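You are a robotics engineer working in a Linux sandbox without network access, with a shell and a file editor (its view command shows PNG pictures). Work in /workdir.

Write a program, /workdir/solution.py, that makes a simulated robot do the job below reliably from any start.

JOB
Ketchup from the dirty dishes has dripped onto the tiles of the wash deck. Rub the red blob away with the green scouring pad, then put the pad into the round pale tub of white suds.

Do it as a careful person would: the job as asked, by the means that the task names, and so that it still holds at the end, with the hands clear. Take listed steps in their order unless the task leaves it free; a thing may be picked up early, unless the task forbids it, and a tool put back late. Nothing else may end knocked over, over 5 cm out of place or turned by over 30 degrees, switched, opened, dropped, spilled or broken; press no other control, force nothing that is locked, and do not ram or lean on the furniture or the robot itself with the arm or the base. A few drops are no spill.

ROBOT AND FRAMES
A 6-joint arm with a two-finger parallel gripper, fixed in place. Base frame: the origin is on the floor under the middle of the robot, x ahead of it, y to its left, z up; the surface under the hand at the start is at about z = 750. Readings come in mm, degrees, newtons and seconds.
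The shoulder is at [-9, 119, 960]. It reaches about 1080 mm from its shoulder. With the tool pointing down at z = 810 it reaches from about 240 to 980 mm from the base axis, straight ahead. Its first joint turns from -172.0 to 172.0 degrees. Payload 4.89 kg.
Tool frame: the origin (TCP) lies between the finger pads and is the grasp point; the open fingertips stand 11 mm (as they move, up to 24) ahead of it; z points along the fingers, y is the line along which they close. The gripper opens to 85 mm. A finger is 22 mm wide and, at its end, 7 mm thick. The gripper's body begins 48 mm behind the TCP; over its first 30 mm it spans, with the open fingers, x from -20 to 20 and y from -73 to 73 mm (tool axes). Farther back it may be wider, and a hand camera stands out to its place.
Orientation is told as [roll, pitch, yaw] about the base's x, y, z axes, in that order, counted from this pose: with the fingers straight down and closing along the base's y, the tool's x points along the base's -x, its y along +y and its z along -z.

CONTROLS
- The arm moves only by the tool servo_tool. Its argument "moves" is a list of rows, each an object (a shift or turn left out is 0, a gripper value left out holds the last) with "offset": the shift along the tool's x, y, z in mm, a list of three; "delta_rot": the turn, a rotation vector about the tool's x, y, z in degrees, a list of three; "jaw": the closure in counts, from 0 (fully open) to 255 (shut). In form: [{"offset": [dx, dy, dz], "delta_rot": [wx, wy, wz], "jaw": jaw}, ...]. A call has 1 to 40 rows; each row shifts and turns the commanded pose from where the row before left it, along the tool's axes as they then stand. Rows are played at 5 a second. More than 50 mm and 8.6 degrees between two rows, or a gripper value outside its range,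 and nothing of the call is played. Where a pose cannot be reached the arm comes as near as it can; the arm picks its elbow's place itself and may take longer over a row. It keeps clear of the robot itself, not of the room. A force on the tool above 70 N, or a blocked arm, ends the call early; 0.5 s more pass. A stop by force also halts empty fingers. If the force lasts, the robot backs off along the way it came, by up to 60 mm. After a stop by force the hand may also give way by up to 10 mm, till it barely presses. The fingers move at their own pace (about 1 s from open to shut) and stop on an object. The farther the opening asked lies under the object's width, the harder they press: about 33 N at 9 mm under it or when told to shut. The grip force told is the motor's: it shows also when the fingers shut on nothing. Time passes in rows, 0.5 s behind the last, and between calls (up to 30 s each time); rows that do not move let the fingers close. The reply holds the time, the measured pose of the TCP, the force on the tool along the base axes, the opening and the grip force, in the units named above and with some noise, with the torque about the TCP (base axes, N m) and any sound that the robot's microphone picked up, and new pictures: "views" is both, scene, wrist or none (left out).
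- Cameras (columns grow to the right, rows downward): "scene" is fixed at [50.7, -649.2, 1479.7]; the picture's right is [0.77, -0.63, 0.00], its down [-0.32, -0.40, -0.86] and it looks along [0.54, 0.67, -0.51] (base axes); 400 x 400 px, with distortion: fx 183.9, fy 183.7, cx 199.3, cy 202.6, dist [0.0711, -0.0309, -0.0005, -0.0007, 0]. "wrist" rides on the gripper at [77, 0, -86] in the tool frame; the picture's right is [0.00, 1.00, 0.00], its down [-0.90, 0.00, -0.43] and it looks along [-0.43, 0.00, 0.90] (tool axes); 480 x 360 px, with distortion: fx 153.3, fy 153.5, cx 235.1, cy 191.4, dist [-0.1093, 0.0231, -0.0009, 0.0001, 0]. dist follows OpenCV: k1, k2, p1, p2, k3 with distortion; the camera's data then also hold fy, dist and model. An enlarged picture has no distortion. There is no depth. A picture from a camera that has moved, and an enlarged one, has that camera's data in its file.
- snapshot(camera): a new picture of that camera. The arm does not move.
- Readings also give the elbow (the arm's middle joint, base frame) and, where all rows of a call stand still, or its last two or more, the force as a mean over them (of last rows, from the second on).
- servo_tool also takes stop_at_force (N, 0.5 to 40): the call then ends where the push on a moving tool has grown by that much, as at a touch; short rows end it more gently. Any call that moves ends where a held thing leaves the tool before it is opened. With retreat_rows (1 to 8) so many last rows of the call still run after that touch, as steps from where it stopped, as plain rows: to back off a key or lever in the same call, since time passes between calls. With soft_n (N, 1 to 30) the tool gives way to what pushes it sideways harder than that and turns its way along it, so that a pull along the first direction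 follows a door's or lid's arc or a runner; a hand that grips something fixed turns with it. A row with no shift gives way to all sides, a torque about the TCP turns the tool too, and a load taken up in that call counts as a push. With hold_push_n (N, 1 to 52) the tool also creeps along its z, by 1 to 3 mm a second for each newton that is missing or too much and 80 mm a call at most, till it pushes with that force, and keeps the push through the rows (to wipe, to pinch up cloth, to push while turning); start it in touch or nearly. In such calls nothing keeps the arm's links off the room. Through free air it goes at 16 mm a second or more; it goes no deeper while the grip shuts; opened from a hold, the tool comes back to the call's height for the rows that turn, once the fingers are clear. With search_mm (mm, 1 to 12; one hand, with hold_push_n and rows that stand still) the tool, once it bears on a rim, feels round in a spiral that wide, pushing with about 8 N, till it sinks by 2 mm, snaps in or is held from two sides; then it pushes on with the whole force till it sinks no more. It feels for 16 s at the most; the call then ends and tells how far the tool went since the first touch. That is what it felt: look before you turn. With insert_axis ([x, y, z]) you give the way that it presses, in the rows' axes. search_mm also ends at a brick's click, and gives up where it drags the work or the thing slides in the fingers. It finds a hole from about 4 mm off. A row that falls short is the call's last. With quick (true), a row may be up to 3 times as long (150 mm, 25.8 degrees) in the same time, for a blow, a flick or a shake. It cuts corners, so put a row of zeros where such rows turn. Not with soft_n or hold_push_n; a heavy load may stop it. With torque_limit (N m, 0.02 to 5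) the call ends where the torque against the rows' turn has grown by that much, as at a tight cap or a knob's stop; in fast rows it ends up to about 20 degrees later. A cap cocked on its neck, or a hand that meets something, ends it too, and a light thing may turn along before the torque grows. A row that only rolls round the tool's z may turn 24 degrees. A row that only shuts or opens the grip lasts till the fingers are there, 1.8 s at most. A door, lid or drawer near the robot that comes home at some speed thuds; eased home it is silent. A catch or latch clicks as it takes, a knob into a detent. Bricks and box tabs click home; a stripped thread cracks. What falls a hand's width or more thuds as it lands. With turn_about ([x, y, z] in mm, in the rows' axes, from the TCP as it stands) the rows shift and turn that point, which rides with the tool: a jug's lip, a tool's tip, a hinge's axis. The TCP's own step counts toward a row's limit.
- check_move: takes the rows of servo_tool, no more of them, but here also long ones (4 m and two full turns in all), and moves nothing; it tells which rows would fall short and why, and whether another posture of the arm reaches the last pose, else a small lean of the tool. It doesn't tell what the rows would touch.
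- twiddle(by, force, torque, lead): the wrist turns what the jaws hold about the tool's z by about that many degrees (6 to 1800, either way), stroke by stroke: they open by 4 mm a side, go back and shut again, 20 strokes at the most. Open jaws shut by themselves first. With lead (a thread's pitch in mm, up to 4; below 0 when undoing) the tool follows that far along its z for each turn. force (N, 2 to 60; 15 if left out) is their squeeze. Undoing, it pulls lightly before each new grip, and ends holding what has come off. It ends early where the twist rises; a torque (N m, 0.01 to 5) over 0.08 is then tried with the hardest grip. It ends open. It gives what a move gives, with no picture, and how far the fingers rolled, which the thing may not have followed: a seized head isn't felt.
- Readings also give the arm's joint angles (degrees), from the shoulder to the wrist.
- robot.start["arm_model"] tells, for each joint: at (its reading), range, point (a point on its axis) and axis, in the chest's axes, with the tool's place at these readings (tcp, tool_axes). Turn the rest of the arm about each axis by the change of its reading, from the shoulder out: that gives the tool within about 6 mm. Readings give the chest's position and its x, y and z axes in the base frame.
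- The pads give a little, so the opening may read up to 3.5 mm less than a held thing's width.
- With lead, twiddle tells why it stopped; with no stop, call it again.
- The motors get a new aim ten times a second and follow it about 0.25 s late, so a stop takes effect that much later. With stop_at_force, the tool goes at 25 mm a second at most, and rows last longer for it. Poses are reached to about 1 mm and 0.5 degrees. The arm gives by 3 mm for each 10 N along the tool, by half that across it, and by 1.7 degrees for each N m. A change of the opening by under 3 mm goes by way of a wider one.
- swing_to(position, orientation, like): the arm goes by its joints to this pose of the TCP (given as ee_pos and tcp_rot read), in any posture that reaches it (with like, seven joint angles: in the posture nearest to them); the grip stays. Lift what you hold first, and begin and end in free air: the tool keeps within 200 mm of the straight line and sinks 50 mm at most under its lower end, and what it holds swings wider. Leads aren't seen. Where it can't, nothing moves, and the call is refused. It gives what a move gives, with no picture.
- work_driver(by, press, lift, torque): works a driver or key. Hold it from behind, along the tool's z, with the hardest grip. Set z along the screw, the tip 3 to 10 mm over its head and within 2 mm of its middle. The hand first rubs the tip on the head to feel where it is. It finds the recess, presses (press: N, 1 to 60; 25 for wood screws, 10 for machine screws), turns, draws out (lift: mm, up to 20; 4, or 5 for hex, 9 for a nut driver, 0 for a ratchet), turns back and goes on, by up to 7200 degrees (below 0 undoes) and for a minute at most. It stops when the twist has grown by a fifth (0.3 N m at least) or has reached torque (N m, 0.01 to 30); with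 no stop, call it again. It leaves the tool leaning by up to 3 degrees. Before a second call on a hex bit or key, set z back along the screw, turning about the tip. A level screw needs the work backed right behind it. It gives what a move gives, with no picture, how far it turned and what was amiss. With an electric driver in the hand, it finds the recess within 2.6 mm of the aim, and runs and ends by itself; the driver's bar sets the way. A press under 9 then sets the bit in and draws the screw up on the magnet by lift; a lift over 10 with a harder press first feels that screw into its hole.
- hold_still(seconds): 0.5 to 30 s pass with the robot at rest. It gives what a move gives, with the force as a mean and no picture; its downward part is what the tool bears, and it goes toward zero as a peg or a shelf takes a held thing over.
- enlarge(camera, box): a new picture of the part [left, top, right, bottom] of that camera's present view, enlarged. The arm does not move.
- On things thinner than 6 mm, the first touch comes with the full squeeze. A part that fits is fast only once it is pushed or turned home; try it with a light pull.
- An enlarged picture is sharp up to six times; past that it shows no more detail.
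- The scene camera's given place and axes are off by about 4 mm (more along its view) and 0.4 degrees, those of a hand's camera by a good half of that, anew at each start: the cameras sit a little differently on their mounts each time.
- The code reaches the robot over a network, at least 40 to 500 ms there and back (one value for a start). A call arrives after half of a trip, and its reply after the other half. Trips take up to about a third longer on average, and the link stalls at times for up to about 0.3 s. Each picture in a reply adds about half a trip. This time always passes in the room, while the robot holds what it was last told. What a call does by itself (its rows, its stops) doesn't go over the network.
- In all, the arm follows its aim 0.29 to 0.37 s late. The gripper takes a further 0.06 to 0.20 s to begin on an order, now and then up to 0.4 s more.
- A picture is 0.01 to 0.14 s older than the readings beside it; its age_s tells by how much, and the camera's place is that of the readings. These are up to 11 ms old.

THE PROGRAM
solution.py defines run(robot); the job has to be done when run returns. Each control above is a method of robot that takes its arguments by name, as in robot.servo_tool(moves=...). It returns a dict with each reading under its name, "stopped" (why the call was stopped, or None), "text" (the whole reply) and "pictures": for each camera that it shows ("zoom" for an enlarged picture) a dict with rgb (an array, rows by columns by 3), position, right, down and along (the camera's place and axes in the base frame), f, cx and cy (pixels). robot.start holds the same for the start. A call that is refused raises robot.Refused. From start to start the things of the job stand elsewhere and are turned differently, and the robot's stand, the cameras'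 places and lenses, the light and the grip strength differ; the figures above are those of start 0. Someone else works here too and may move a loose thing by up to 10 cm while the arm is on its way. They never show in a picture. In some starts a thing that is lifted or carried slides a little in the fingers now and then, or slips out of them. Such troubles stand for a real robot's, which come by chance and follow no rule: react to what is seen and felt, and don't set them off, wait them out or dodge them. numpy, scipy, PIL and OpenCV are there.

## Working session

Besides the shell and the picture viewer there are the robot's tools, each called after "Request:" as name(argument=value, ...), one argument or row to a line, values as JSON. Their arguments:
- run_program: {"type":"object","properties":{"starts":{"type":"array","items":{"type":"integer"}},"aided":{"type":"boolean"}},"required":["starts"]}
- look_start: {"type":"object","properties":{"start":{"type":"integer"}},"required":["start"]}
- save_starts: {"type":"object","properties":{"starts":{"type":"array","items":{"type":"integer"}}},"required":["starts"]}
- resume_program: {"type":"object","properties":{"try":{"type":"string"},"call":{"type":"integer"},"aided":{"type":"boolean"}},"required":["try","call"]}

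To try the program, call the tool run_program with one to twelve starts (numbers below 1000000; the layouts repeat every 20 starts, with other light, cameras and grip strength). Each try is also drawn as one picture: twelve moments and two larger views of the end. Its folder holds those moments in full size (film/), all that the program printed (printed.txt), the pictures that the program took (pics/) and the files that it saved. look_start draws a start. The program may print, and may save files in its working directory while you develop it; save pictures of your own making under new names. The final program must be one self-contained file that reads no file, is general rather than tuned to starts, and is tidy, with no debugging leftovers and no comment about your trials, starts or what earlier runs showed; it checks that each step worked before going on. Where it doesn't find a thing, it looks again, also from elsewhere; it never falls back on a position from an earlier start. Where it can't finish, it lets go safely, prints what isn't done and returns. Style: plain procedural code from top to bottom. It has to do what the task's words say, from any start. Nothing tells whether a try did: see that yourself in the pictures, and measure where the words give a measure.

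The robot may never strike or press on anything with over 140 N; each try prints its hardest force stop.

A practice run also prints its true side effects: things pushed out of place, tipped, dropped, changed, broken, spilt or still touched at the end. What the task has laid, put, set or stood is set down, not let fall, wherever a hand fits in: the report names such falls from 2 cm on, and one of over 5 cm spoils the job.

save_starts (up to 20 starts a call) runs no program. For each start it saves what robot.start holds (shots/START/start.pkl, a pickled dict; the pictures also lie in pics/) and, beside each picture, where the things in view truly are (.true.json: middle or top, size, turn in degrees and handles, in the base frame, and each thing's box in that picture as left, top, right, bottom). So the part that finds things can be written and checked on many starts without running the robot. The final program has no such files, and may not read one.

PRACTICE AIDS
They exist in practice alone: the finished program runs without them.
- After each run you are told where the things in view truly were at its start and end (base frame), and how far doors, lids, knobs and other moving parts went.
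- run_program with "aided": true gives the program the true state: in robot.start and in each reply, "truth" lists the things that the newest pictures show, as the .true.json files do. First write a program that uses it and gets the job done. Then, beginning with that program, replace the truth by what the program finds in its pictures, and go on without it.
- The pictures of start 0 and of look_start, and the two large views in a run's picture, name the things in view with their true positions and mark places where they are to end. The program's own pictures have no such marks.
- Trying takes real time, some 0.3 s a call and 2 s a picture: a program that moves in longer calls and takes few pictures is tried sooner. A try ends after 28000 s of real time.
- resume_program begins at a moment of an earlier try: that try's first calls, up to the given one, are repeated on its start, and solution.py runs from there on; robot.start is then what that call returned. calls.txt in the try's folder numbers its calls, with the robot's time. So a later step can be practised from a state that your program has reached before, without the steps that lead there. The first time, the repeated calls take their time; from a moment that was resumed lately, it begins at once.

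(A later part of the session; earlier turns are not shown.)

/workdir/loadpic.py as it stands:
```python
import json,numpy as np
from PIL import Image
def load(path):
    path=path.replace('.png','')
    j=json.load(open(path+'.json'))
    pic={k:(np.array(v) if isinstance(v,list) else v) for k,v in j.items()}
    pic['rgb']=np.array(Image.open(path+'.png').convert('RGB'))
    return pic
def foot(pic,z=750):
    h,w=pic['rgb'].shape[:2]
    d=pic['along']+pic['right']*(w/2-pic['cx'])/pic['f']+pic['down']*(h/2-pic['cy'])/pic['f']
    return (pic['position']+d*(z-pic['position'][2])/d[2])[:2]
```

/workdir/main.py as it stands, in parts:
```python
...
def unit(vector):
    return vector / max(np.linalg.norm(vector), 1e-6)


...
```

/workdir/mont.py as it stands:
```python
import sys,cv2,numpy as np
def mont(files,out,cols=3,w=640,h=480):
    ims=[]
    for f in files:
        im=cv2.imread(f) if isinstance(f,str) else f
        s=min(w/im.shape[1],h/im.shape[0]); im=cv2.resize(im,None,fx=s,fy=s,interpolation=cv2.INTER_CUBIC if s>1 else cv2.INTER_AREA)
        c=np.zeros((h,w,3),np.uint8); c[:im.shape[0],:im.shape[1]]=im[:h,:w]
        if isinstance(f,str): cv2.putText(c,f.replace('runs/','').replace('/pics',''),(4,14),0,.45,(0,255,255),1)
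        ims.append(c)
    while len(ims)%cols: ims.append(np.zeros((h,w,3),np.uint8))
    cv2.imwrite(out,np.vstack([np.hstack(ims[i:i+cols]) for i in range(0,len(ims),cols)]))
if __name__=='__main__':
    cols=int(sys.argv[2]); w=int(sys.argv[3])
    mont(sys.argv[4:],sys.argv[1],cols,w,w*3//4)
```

View /workdir/v/m.png

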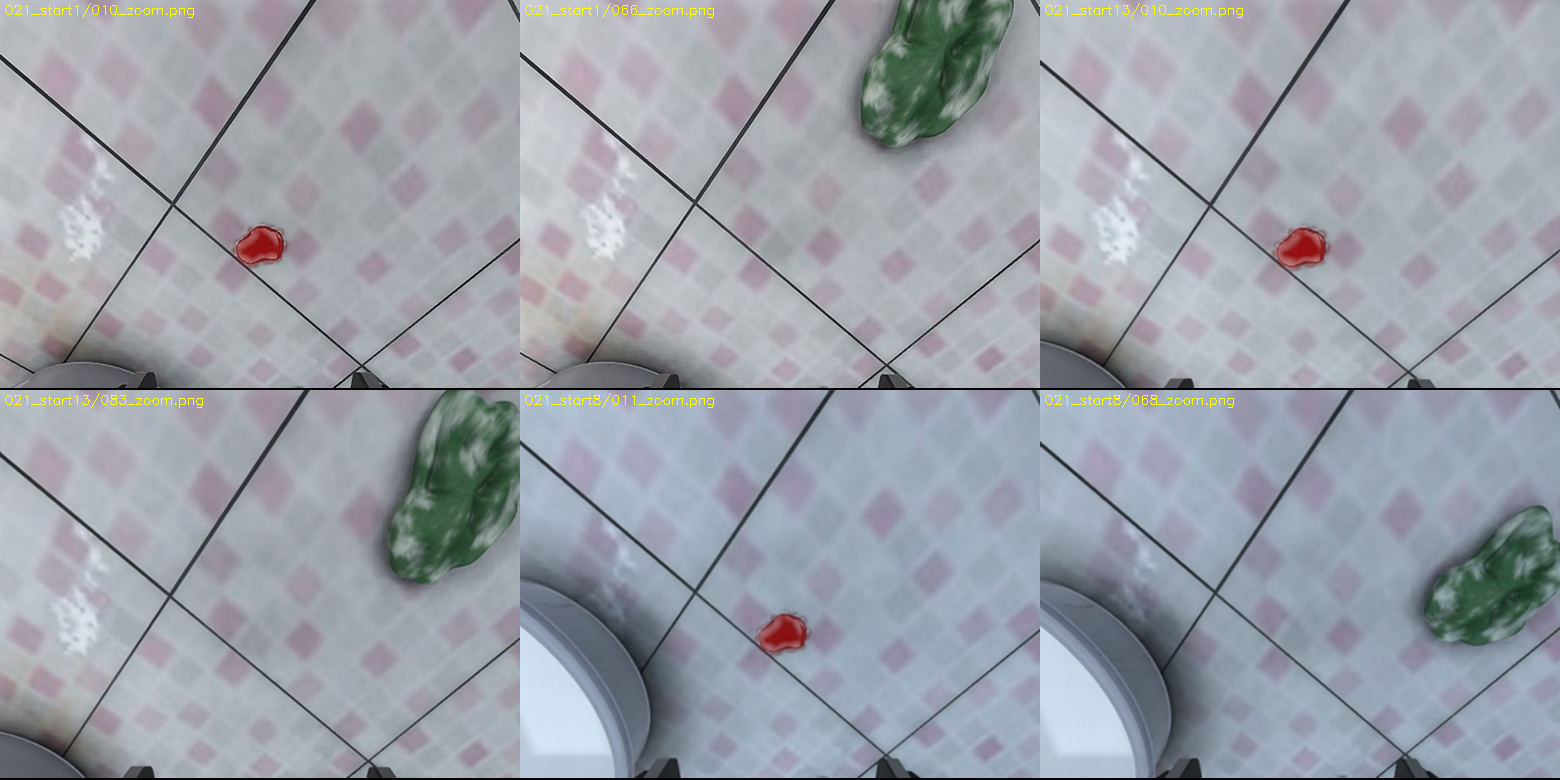

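```bash
cd /workdir && python3 endred.py 021
```

```text
021_start1 zooms 2 zoommax 0.096 cover 1.00 end: []
021_start13 zooms 2 zoommax 0.094 cover 1.00 end: [(35.0, [82.0, -177.0])]
021_start8 zooms 2 zoommax 0.097 cover 1.00 end: []
```

View /workdir/v/end.png

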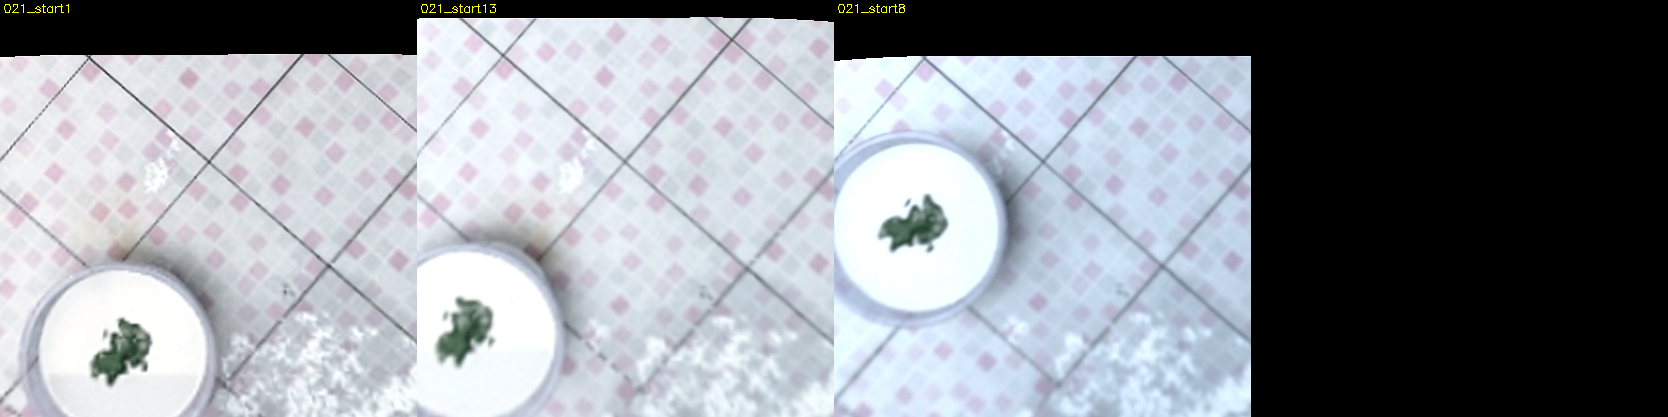

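```bash
cd /workdir && cat main.py > solution.py && cat >> solution.py <<'E'


_rub, _inspect = rub, inspect_tiles
_n = [0]
def rub(job, stain):
    global RUB_RADII
    _n[0] += 1
    RUB_RADII = (2.0,) if _n[0] == 1 else (8.0, 18.0, 28.0)
    return _rub(job, stain)
def inspect_tiles(job):
    out = _inspect(job)
    print("inspect:", None if out is None else (out - job["blob"]).round())
    if _n[0] == 0:
        out = out + {0: 26, 1: 32, 2: 22}[int(job["tub"][0] > 800) + int(job["tub"][0] > 895)] * unit(job["blob"] - job["tub"])
    return out
E
```

```text
(no output)
```

Request:
run_program(
  starts=[1,8,13],
  aided=true,
)

```text
start 1: the program ran to its end; ended at 223 s after 126 calls; force stops 0; side effects: none; picture: runs/022_start1/film.png
truly, at the start (base frame, mm): scouring pad middle [905.0, 205.0, 761.0]; soap tub middle [884.0, -54.0, 787.0], turned -96.0 degrees
truly, at the end (base frame, mm): scouring pad middle [884.0, -56.0, 797.0]; soap tub middle [884.0, -54.0, 787.0], turned -96.0 degrees; ladle middle [1074.0, 140.0, 854.0], turned -84.0 degrees; deep plate middle [1169.0, 48.0, 848.0], turned -79.0 degrees; deep plate middle [1169.0, 48.0, 844.0], turned -90.0 degrees
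inspect: [1. 1.]
inspect: [  7. -10.]
inspect: None
Done: the tiles are clean and the pad is in the tub.

start 8: the program ran to its end; ended at 255 s after 127 calls; force stops 0; side effects: none; picture: runs/022_start8/film.png
truly, at the start (base frame, mm): scouring pad middle [905.0, 155.0, 761.0]; soap tub middle [748.0, -142.0, 787.0], turned 89.0 degrees
truly, at the end (base frame, mm): scouring pad middle [747.0, -143.0, 797.0]; soap tub middle [748.0, -142.0, 787.0], turned 89.0 degrees; ladle middle [1074.0, 90.0, 854.0], turned -84.0 degrees; deep plate middle [1169.0, -2.0, 848.0], turned -79.0 degrees
inspect: [-0.  0.]
inspect: [ 1. -3.]
inspect: None
Done: the tiles are clean and the pad is in the tub.

start 13: the program ran to its end; ended at 254 s after 140 calls; force stops 0; side effects: none; picture: runs/022_start13/film.png
truly, at the start (base frame, mm): scouring pad middle [955.0, 255.0, 761.0]; soap tub middle [905.0, -82.0, 787.0], turned -72.0 degrees
truly, at the end (base frame, mm): scouring pad middle [903.0, -87.0, 797.0]; soap tub middle [905.0, -82.0, 787.0], turned -72.0 degrees
inspect: [ 2. -1.]
inspect: [ -0. -17.]
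inspect: None
Done: the tiles are clean and the pad is in the tub.
```

```bash
cd /workdir && cp main.py solution.py && python3 mont.py v/m.png 3 520 runs/022*/pics/*zoom.png; python3 endred.py 022
```

```text
022_start1 zooms 3 zoommax 0.092 cover 1.00 end: [(75.0, [86.0, -172.0])]
022_start13 zooms 3 zoommax 0.092 cover 1.00 end: [(39.0, [83.0, -176.0])]
022_start8 zooms 3 zoommax 0.098 cover 1.00 end: []
```

View /workdir/v/m.png

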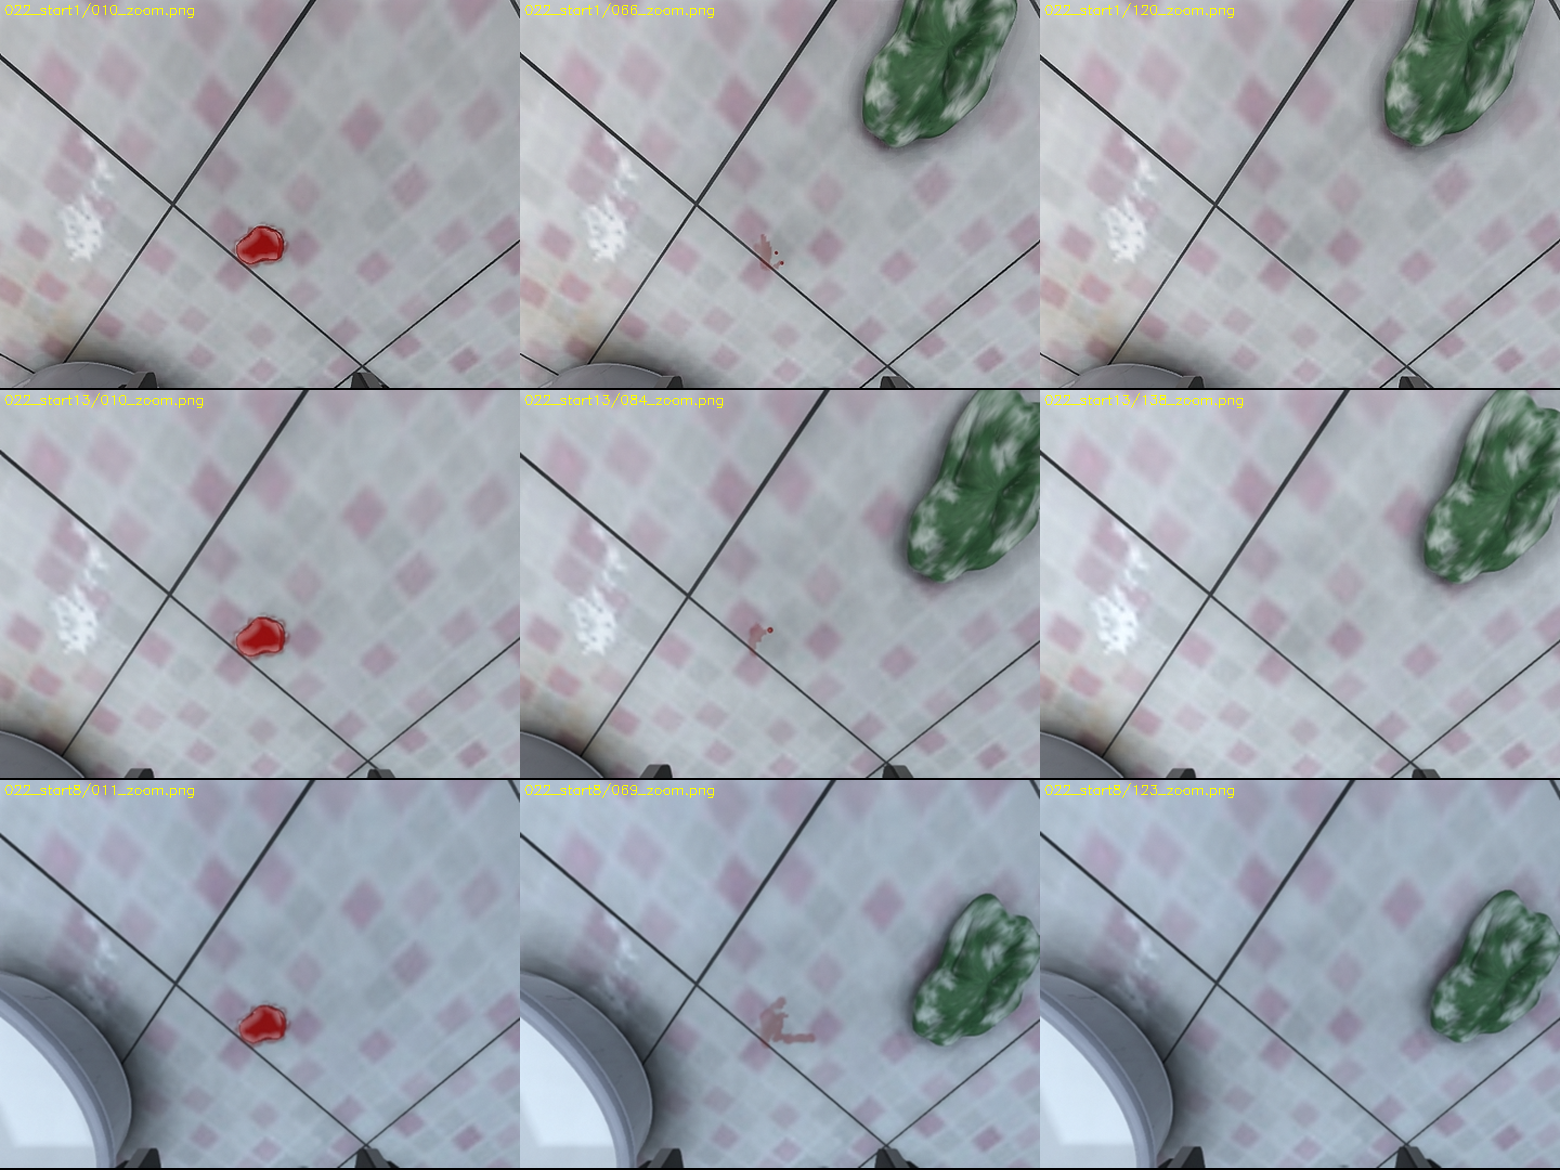

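```bash
cd /workdir && cp main.py solution.py && md5sum main.py solution.py && python3 -m pyflakes solution.py 2>&1 | head; grep -n "truth\|open(\|imwrite" solution.py
```

```text
a0df1d47f1922d2833054ab0c64e42c0  main.py
a0df1d47f1922d2833054ab0c64e42c0  solution.py
python3.13: No module named pyflakes
402:def drag_into_the_open(job):
439:        drag_into_the_open(job)
```

Request:
run_program(
  starts=[20500,31707,42909,53111,64314,75515,86716,97917,108118,219319,330526,741733],
)

```text
start 20500: the program ran to its end; ended at 157 s after 82 calls; force stops 0; side effects: none; picture: runs/023_start20500/film.png
truly, at the start (base frame, mm): scouring pad middle [905.0, 155.0, 761.0]; soap tub middle [784.0, -229.0, 787.0], turned -2.0 degrees; rinsing basin middle [425.0, 805.0, 803.0], turned -90.0 degrees
truly, at the end (base frame, mm): scouring pad middle [783.0, -234.0, 797.0]; soap tub middle [784.0, -229.0, 787.0], turned -2.0 degrees; ladle middle [1074.0, 90.0, 854.0], turned -84.0 degrees; deep plate middle [1169.0, -2.0, 848.0], turned -79.0 degrees
Done: the tiles are clean and the pad is in the tub.

start 31707: the program ran to its end; ended at 168 s after 83 calls; force stops 0; side effects: none; picture: runs/023_start31707/film.png
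truly, at the start (base frame, mm): scouring pad middle [905.0, 255.0, 761.0]; soap tub middle [861.0, -104.0, 787.0], turned 22.0 degrees
truly, at the end (base frame, mm): scouring pad middle [861.0, -108.0, 797.0]; soap tub middle [861.0, -104.0, 787.0], turned 22.0 degrees
Done: the tiles are clean and the pad is in the tub.

start 42909: the program ran to its end; ended at 172 s after 85 calls; force stops 0; side effects: none; picture: runs/023_start42909/film.png
truly, at the start (base frame, mm): scouring pad middle [955.0, 205.0, 761.0]; soap tub middle [912.0, -57.0, 787.0], turned -2.0 degrees
truly, at the end (base frame, mm): scouring pad middle [912.0, -57.0, 797.0]; soap tub middle [912.0, -57.0, 787.0], turned -2.0 degrees
Done: the tiles are clean and the pad is in the tub.

start 53111: the program ran to its end; ended at 150 s after 82 calls; force stops 0; side effects: none; picture: runs/023_start53111/film.png
truly, at the start (base frame, mm): scouring pad middle [955.0, 205.0, 761.0]; soap tub middle [913.0, -44.0, 787.0], turned 87.0 degrees
truly, at the end (base frame, mm): scouring pad middle [914.0, -54.0, 797.0]; soap tub middle [913.0, -44.0, 787.0], turned 87.0 degrees
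Done: the tiles are clean and the pad is in the tub.

start 64314: the program ran to its end; ended at 178 s after 83 calls; force stops 0; side effects: none; picture: runs/023_start64314/film.png
truly, at the start (base frame, mm): scouring pad middle [905.0, 155.0, 761.0]; soap tub middle [732.0, -175.0, 787.0], turned -113.0 degrees
truly, at the end (base frame, mm): scouring pad middle [730.0, -177.0, 798.0]; soap tub middle [732.0, -175.0, 787.0], turned -113.0 degrees; ladle middle [1074.0, 90.0, 854.0], turned -84.0 degrees
Done: the tiles are clean and the pad is in the tub.

start 75515: the program ran to its end; ended at 192 s after 84 calls; force stops 0; side effects: none; picture: runs/023_start75515/film.png
truly, at the start (base frame, mm): scouring pad middle [905.0, 205.0, 761.0]; soap tub middle [748.0, -177.0, 787.0], turned -94.0 degrees
truly, at the end (base frame, mm): scouring pad middle [747.0, -181.0, 798.0]; soap tub middle [748.0, -177.0, 787.0], turned -94.0 degrees; ladle middle [1074.0, 140.0, 854.0], turned -84.0 degrees; deep plate middle [1169.0, 48.0, 848.0], turned -79.0 degrees
Done: the tiles are clean and the pad is in the tub.

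start 86716: the program ran to its end; ended at 154 s after 82 calls; force stops 0; side effects: none; picture: runs/023_start86716/film.png
truly, at the start (base frame, mm): scouring pad middle [905.0, 255.0, 761.0]; soap tub middle [852.0, -85.0, 787.0], turned 26.0 degrees
truly, at the end (base frame, mm): scouring pad middle [851.0, -93.0, 797.0]; soap tub middle [852.0, -85.0, 787.0], turned 26.0 degrees
Done: the tiles are clean and the pad is in the tub.

start 97917: the program ran to its end; ended at 178 s after 83 calls; force stops 0; side effects: none; picture: runs/023_start97917/film.png
truly, at the start (base frame, mm): scouring pad middle [905.0, 205.0, 761.0]; soap tub middle [872.0, -163.0, 787.0], turned 107.0 degrees
truly, at the end (base frame, mm): scouring pad middle [870.0, -175.0, 797.0]; soap tub middle [872.0, -163.0, 787.0], turned 107.0 degrees; ladle middle [1074.0, 140.0, 854.0], turned -84.0 degrees; deep plate middle [1169.0, 48.0, 848.0], turned -79.0 degrees
Done: the tiles are clean and the pad is in the tub.

start 108118: the program ran to its end; ended at 158 s after 83 calls; force stops 0; side effects: none; picture: runs/023_start108118/film.png
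truly, at the start (base frame, mm): scouring pad middle [905.0, 205.0, 761.0]; soap tub middle [852.0, -116.0, 787.0], turned -93.0 degrees
truly, at the end (base frame, mm): scouring pad middle [852.0, -120.0, 797.0]; soap tub middle [852.0, -116.0, 787.0], turned -93.0 degrees; ladle middle [1074.0, 140.0, 854.0], turned -84.0 degrees; deep plate middle [1169.0, 48.0, 848.0], turned -79.0 degrees; deep plate middle [1169.0, 48.0, 844.0], turned -90.0 degrees
Done: the tiles are clean and the pad is in the tub.

start 219319: the program ran to its end; ended at 175 s after 82 calls; force stops 0; side effects: none; picture: runs/023_start219319/film.png
truly, at the start (base frame, mm): scouring pad middle [905.0, 155.0, 761.0]; soap tub middle [865.0, -212.0, 787.0], turned -172.0 degrees
truly, at the end (base frame, mm): scouring pad middle [866.0, -219.0, 797.0]; soap tub middle [865.0, -212.0, 787.0], turned -172.0 degrees; ladle middle [1074.0, 90.0, 854.0], turned -84.0 degrees
Done: the tiles are clean and the pad is in the tub.

start 330526: the program ran to its end; ended at 183 s after 99 calls; force stops 0; side effects: none; picture: runs/023_start330526/film.png
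truly, at the start (base frame, mm): scouring pad middle [955.0, 255.0, 761.0]; soap tub middle [780.0, -58.0, 787.0], turned -102.0 degrees
truly, at the end (base frame, mm): scouring pad middle [777.0, -65.0, 797.0]; soap tub middle [780.0, -58.0, 787.0], turned -102.0 degrees
Done: the tiles are clean and the pad is in the tub.

start 741733: the program ran to its end; ended at 195 s after 96 calls; force stops 0; side effects: none; picture: runs/023_start741733/film.png
truly, at the start (base frame, mm): scouring pad middle [955.0, 255.0, 761.0]; soap tub middle [905.0, -82.0, 787.0], turned -72.0 degrees
truly, at the end (base frame, mm): scouring pad middle [906.0, -85.0, 797.0]; soap tub middle [905.0, -82.0, 787.0], turned -72.0 degrees
Done: the tiles are clean and the pad is in the tub.
```

```bash
cd /workdir && python3 mont.py v/m.png 4 420 $(for d in runs/023_start*; do ls $d/pics/*zoom.png | tail -1; done) && python3 endred.py 023 && md5sum solution.py runs/023_start20500/solution.py runs/018_start1013/solution.py && for d in runs/018_* runs/023_*; do echo -n "$(ls $d/pics/*_wrist.png | wc -l) "; done
```

```text
023_start108118 zooms 2 zoommax 0.096 cover 1.00 end: []
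023_start20500 zooms 2 zoommax 0.090 cover 1.00 end: [(97.0, [85.0, -175.0])]
023_start219319 zooms 2 zoommax 0.092 cover 1.00 end: [(86.0, [85.0, -175.0])]
023_start31707 zooms 2 zoommax 0.092 cover 1.00 end: [(83.0, [86.0, -173.0])]
023_start330526 zooms 2 zoommax 0.090 cover 1.00 end: []
023_start42909 zooms 2 zoommax 0.099 cover 1.00 end: []
023_start53111 zooms 2 zoommax 0.092 cover 1.00 end: []
023_start64314 zooms 2 zoommax 0.097 cover 1.00 end: []
023_start741733 zooms 2 zoommax 0.094 cover 1.00 end: [(106.0, [82.0, -174.0])]
023_start75515 zooms 2 zoommax 0.095 cover 1.00 end: []
023_start86716 zooms 2 zoommax 0.096 cover 1.00 end: []
023_start97917 zooms 2 zoommax 0.091 cover 1.00 end: [(42.0, [85.0, -178.0])]
a0df1d47f1922d2833054ab0c64e42c0  solution.py
a0df1d47f1922d2833054ab0c64e42c0  runs/023_start20500/solution.py
a0df1d47f1922d2833054ab0c64e42c0  runs/018_start1013/solution.py
14 15 14 14 15 15 15 15 14 14 14 14 14 14 14 14 16 14 14 14 15 14 14 14 
```

View /workdir/v/m.png

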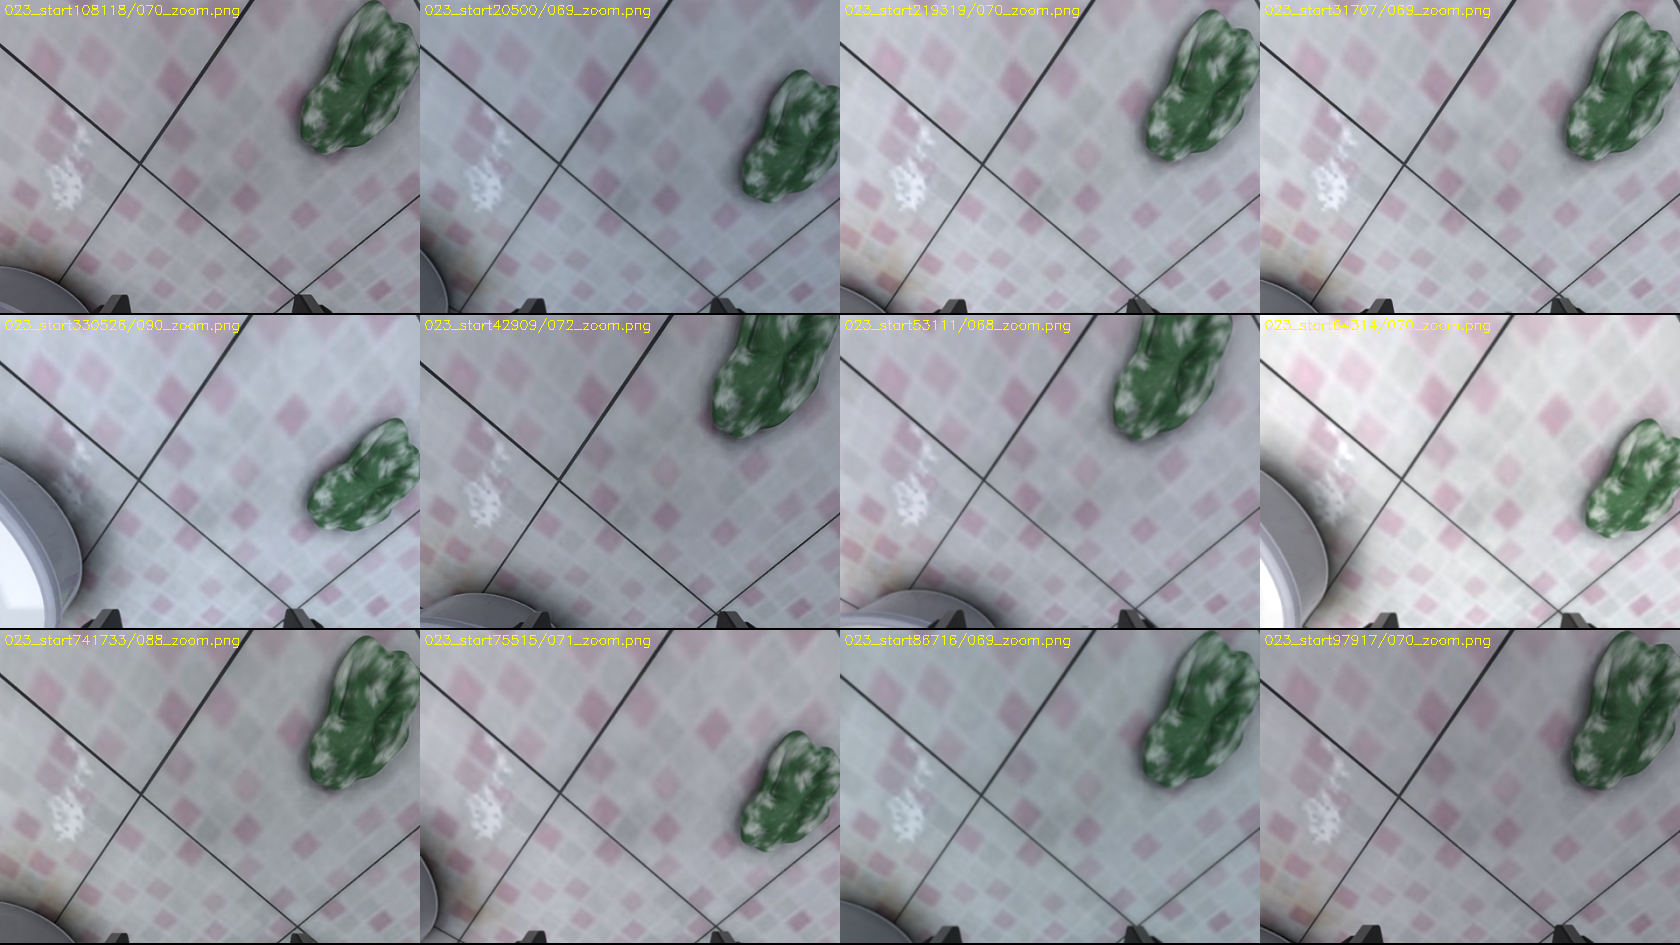

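View /workdir/v/end.png

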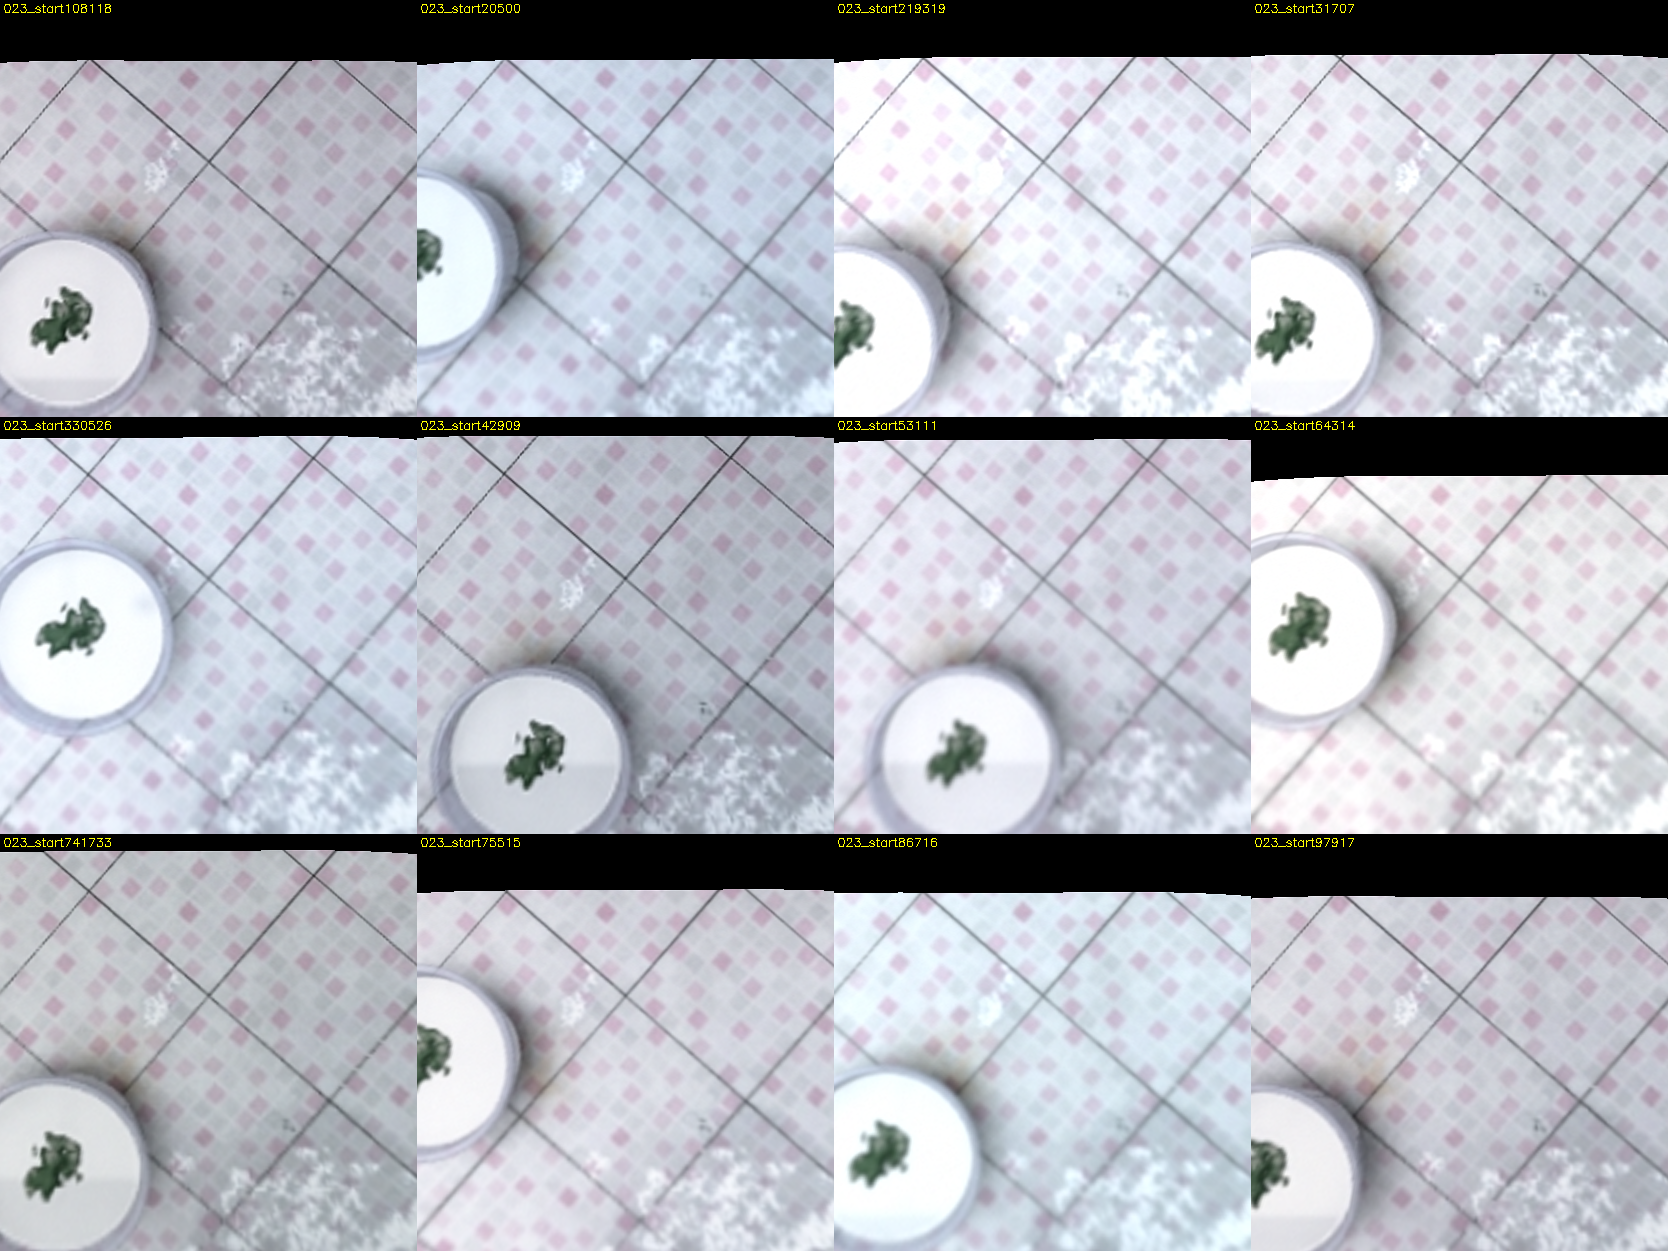

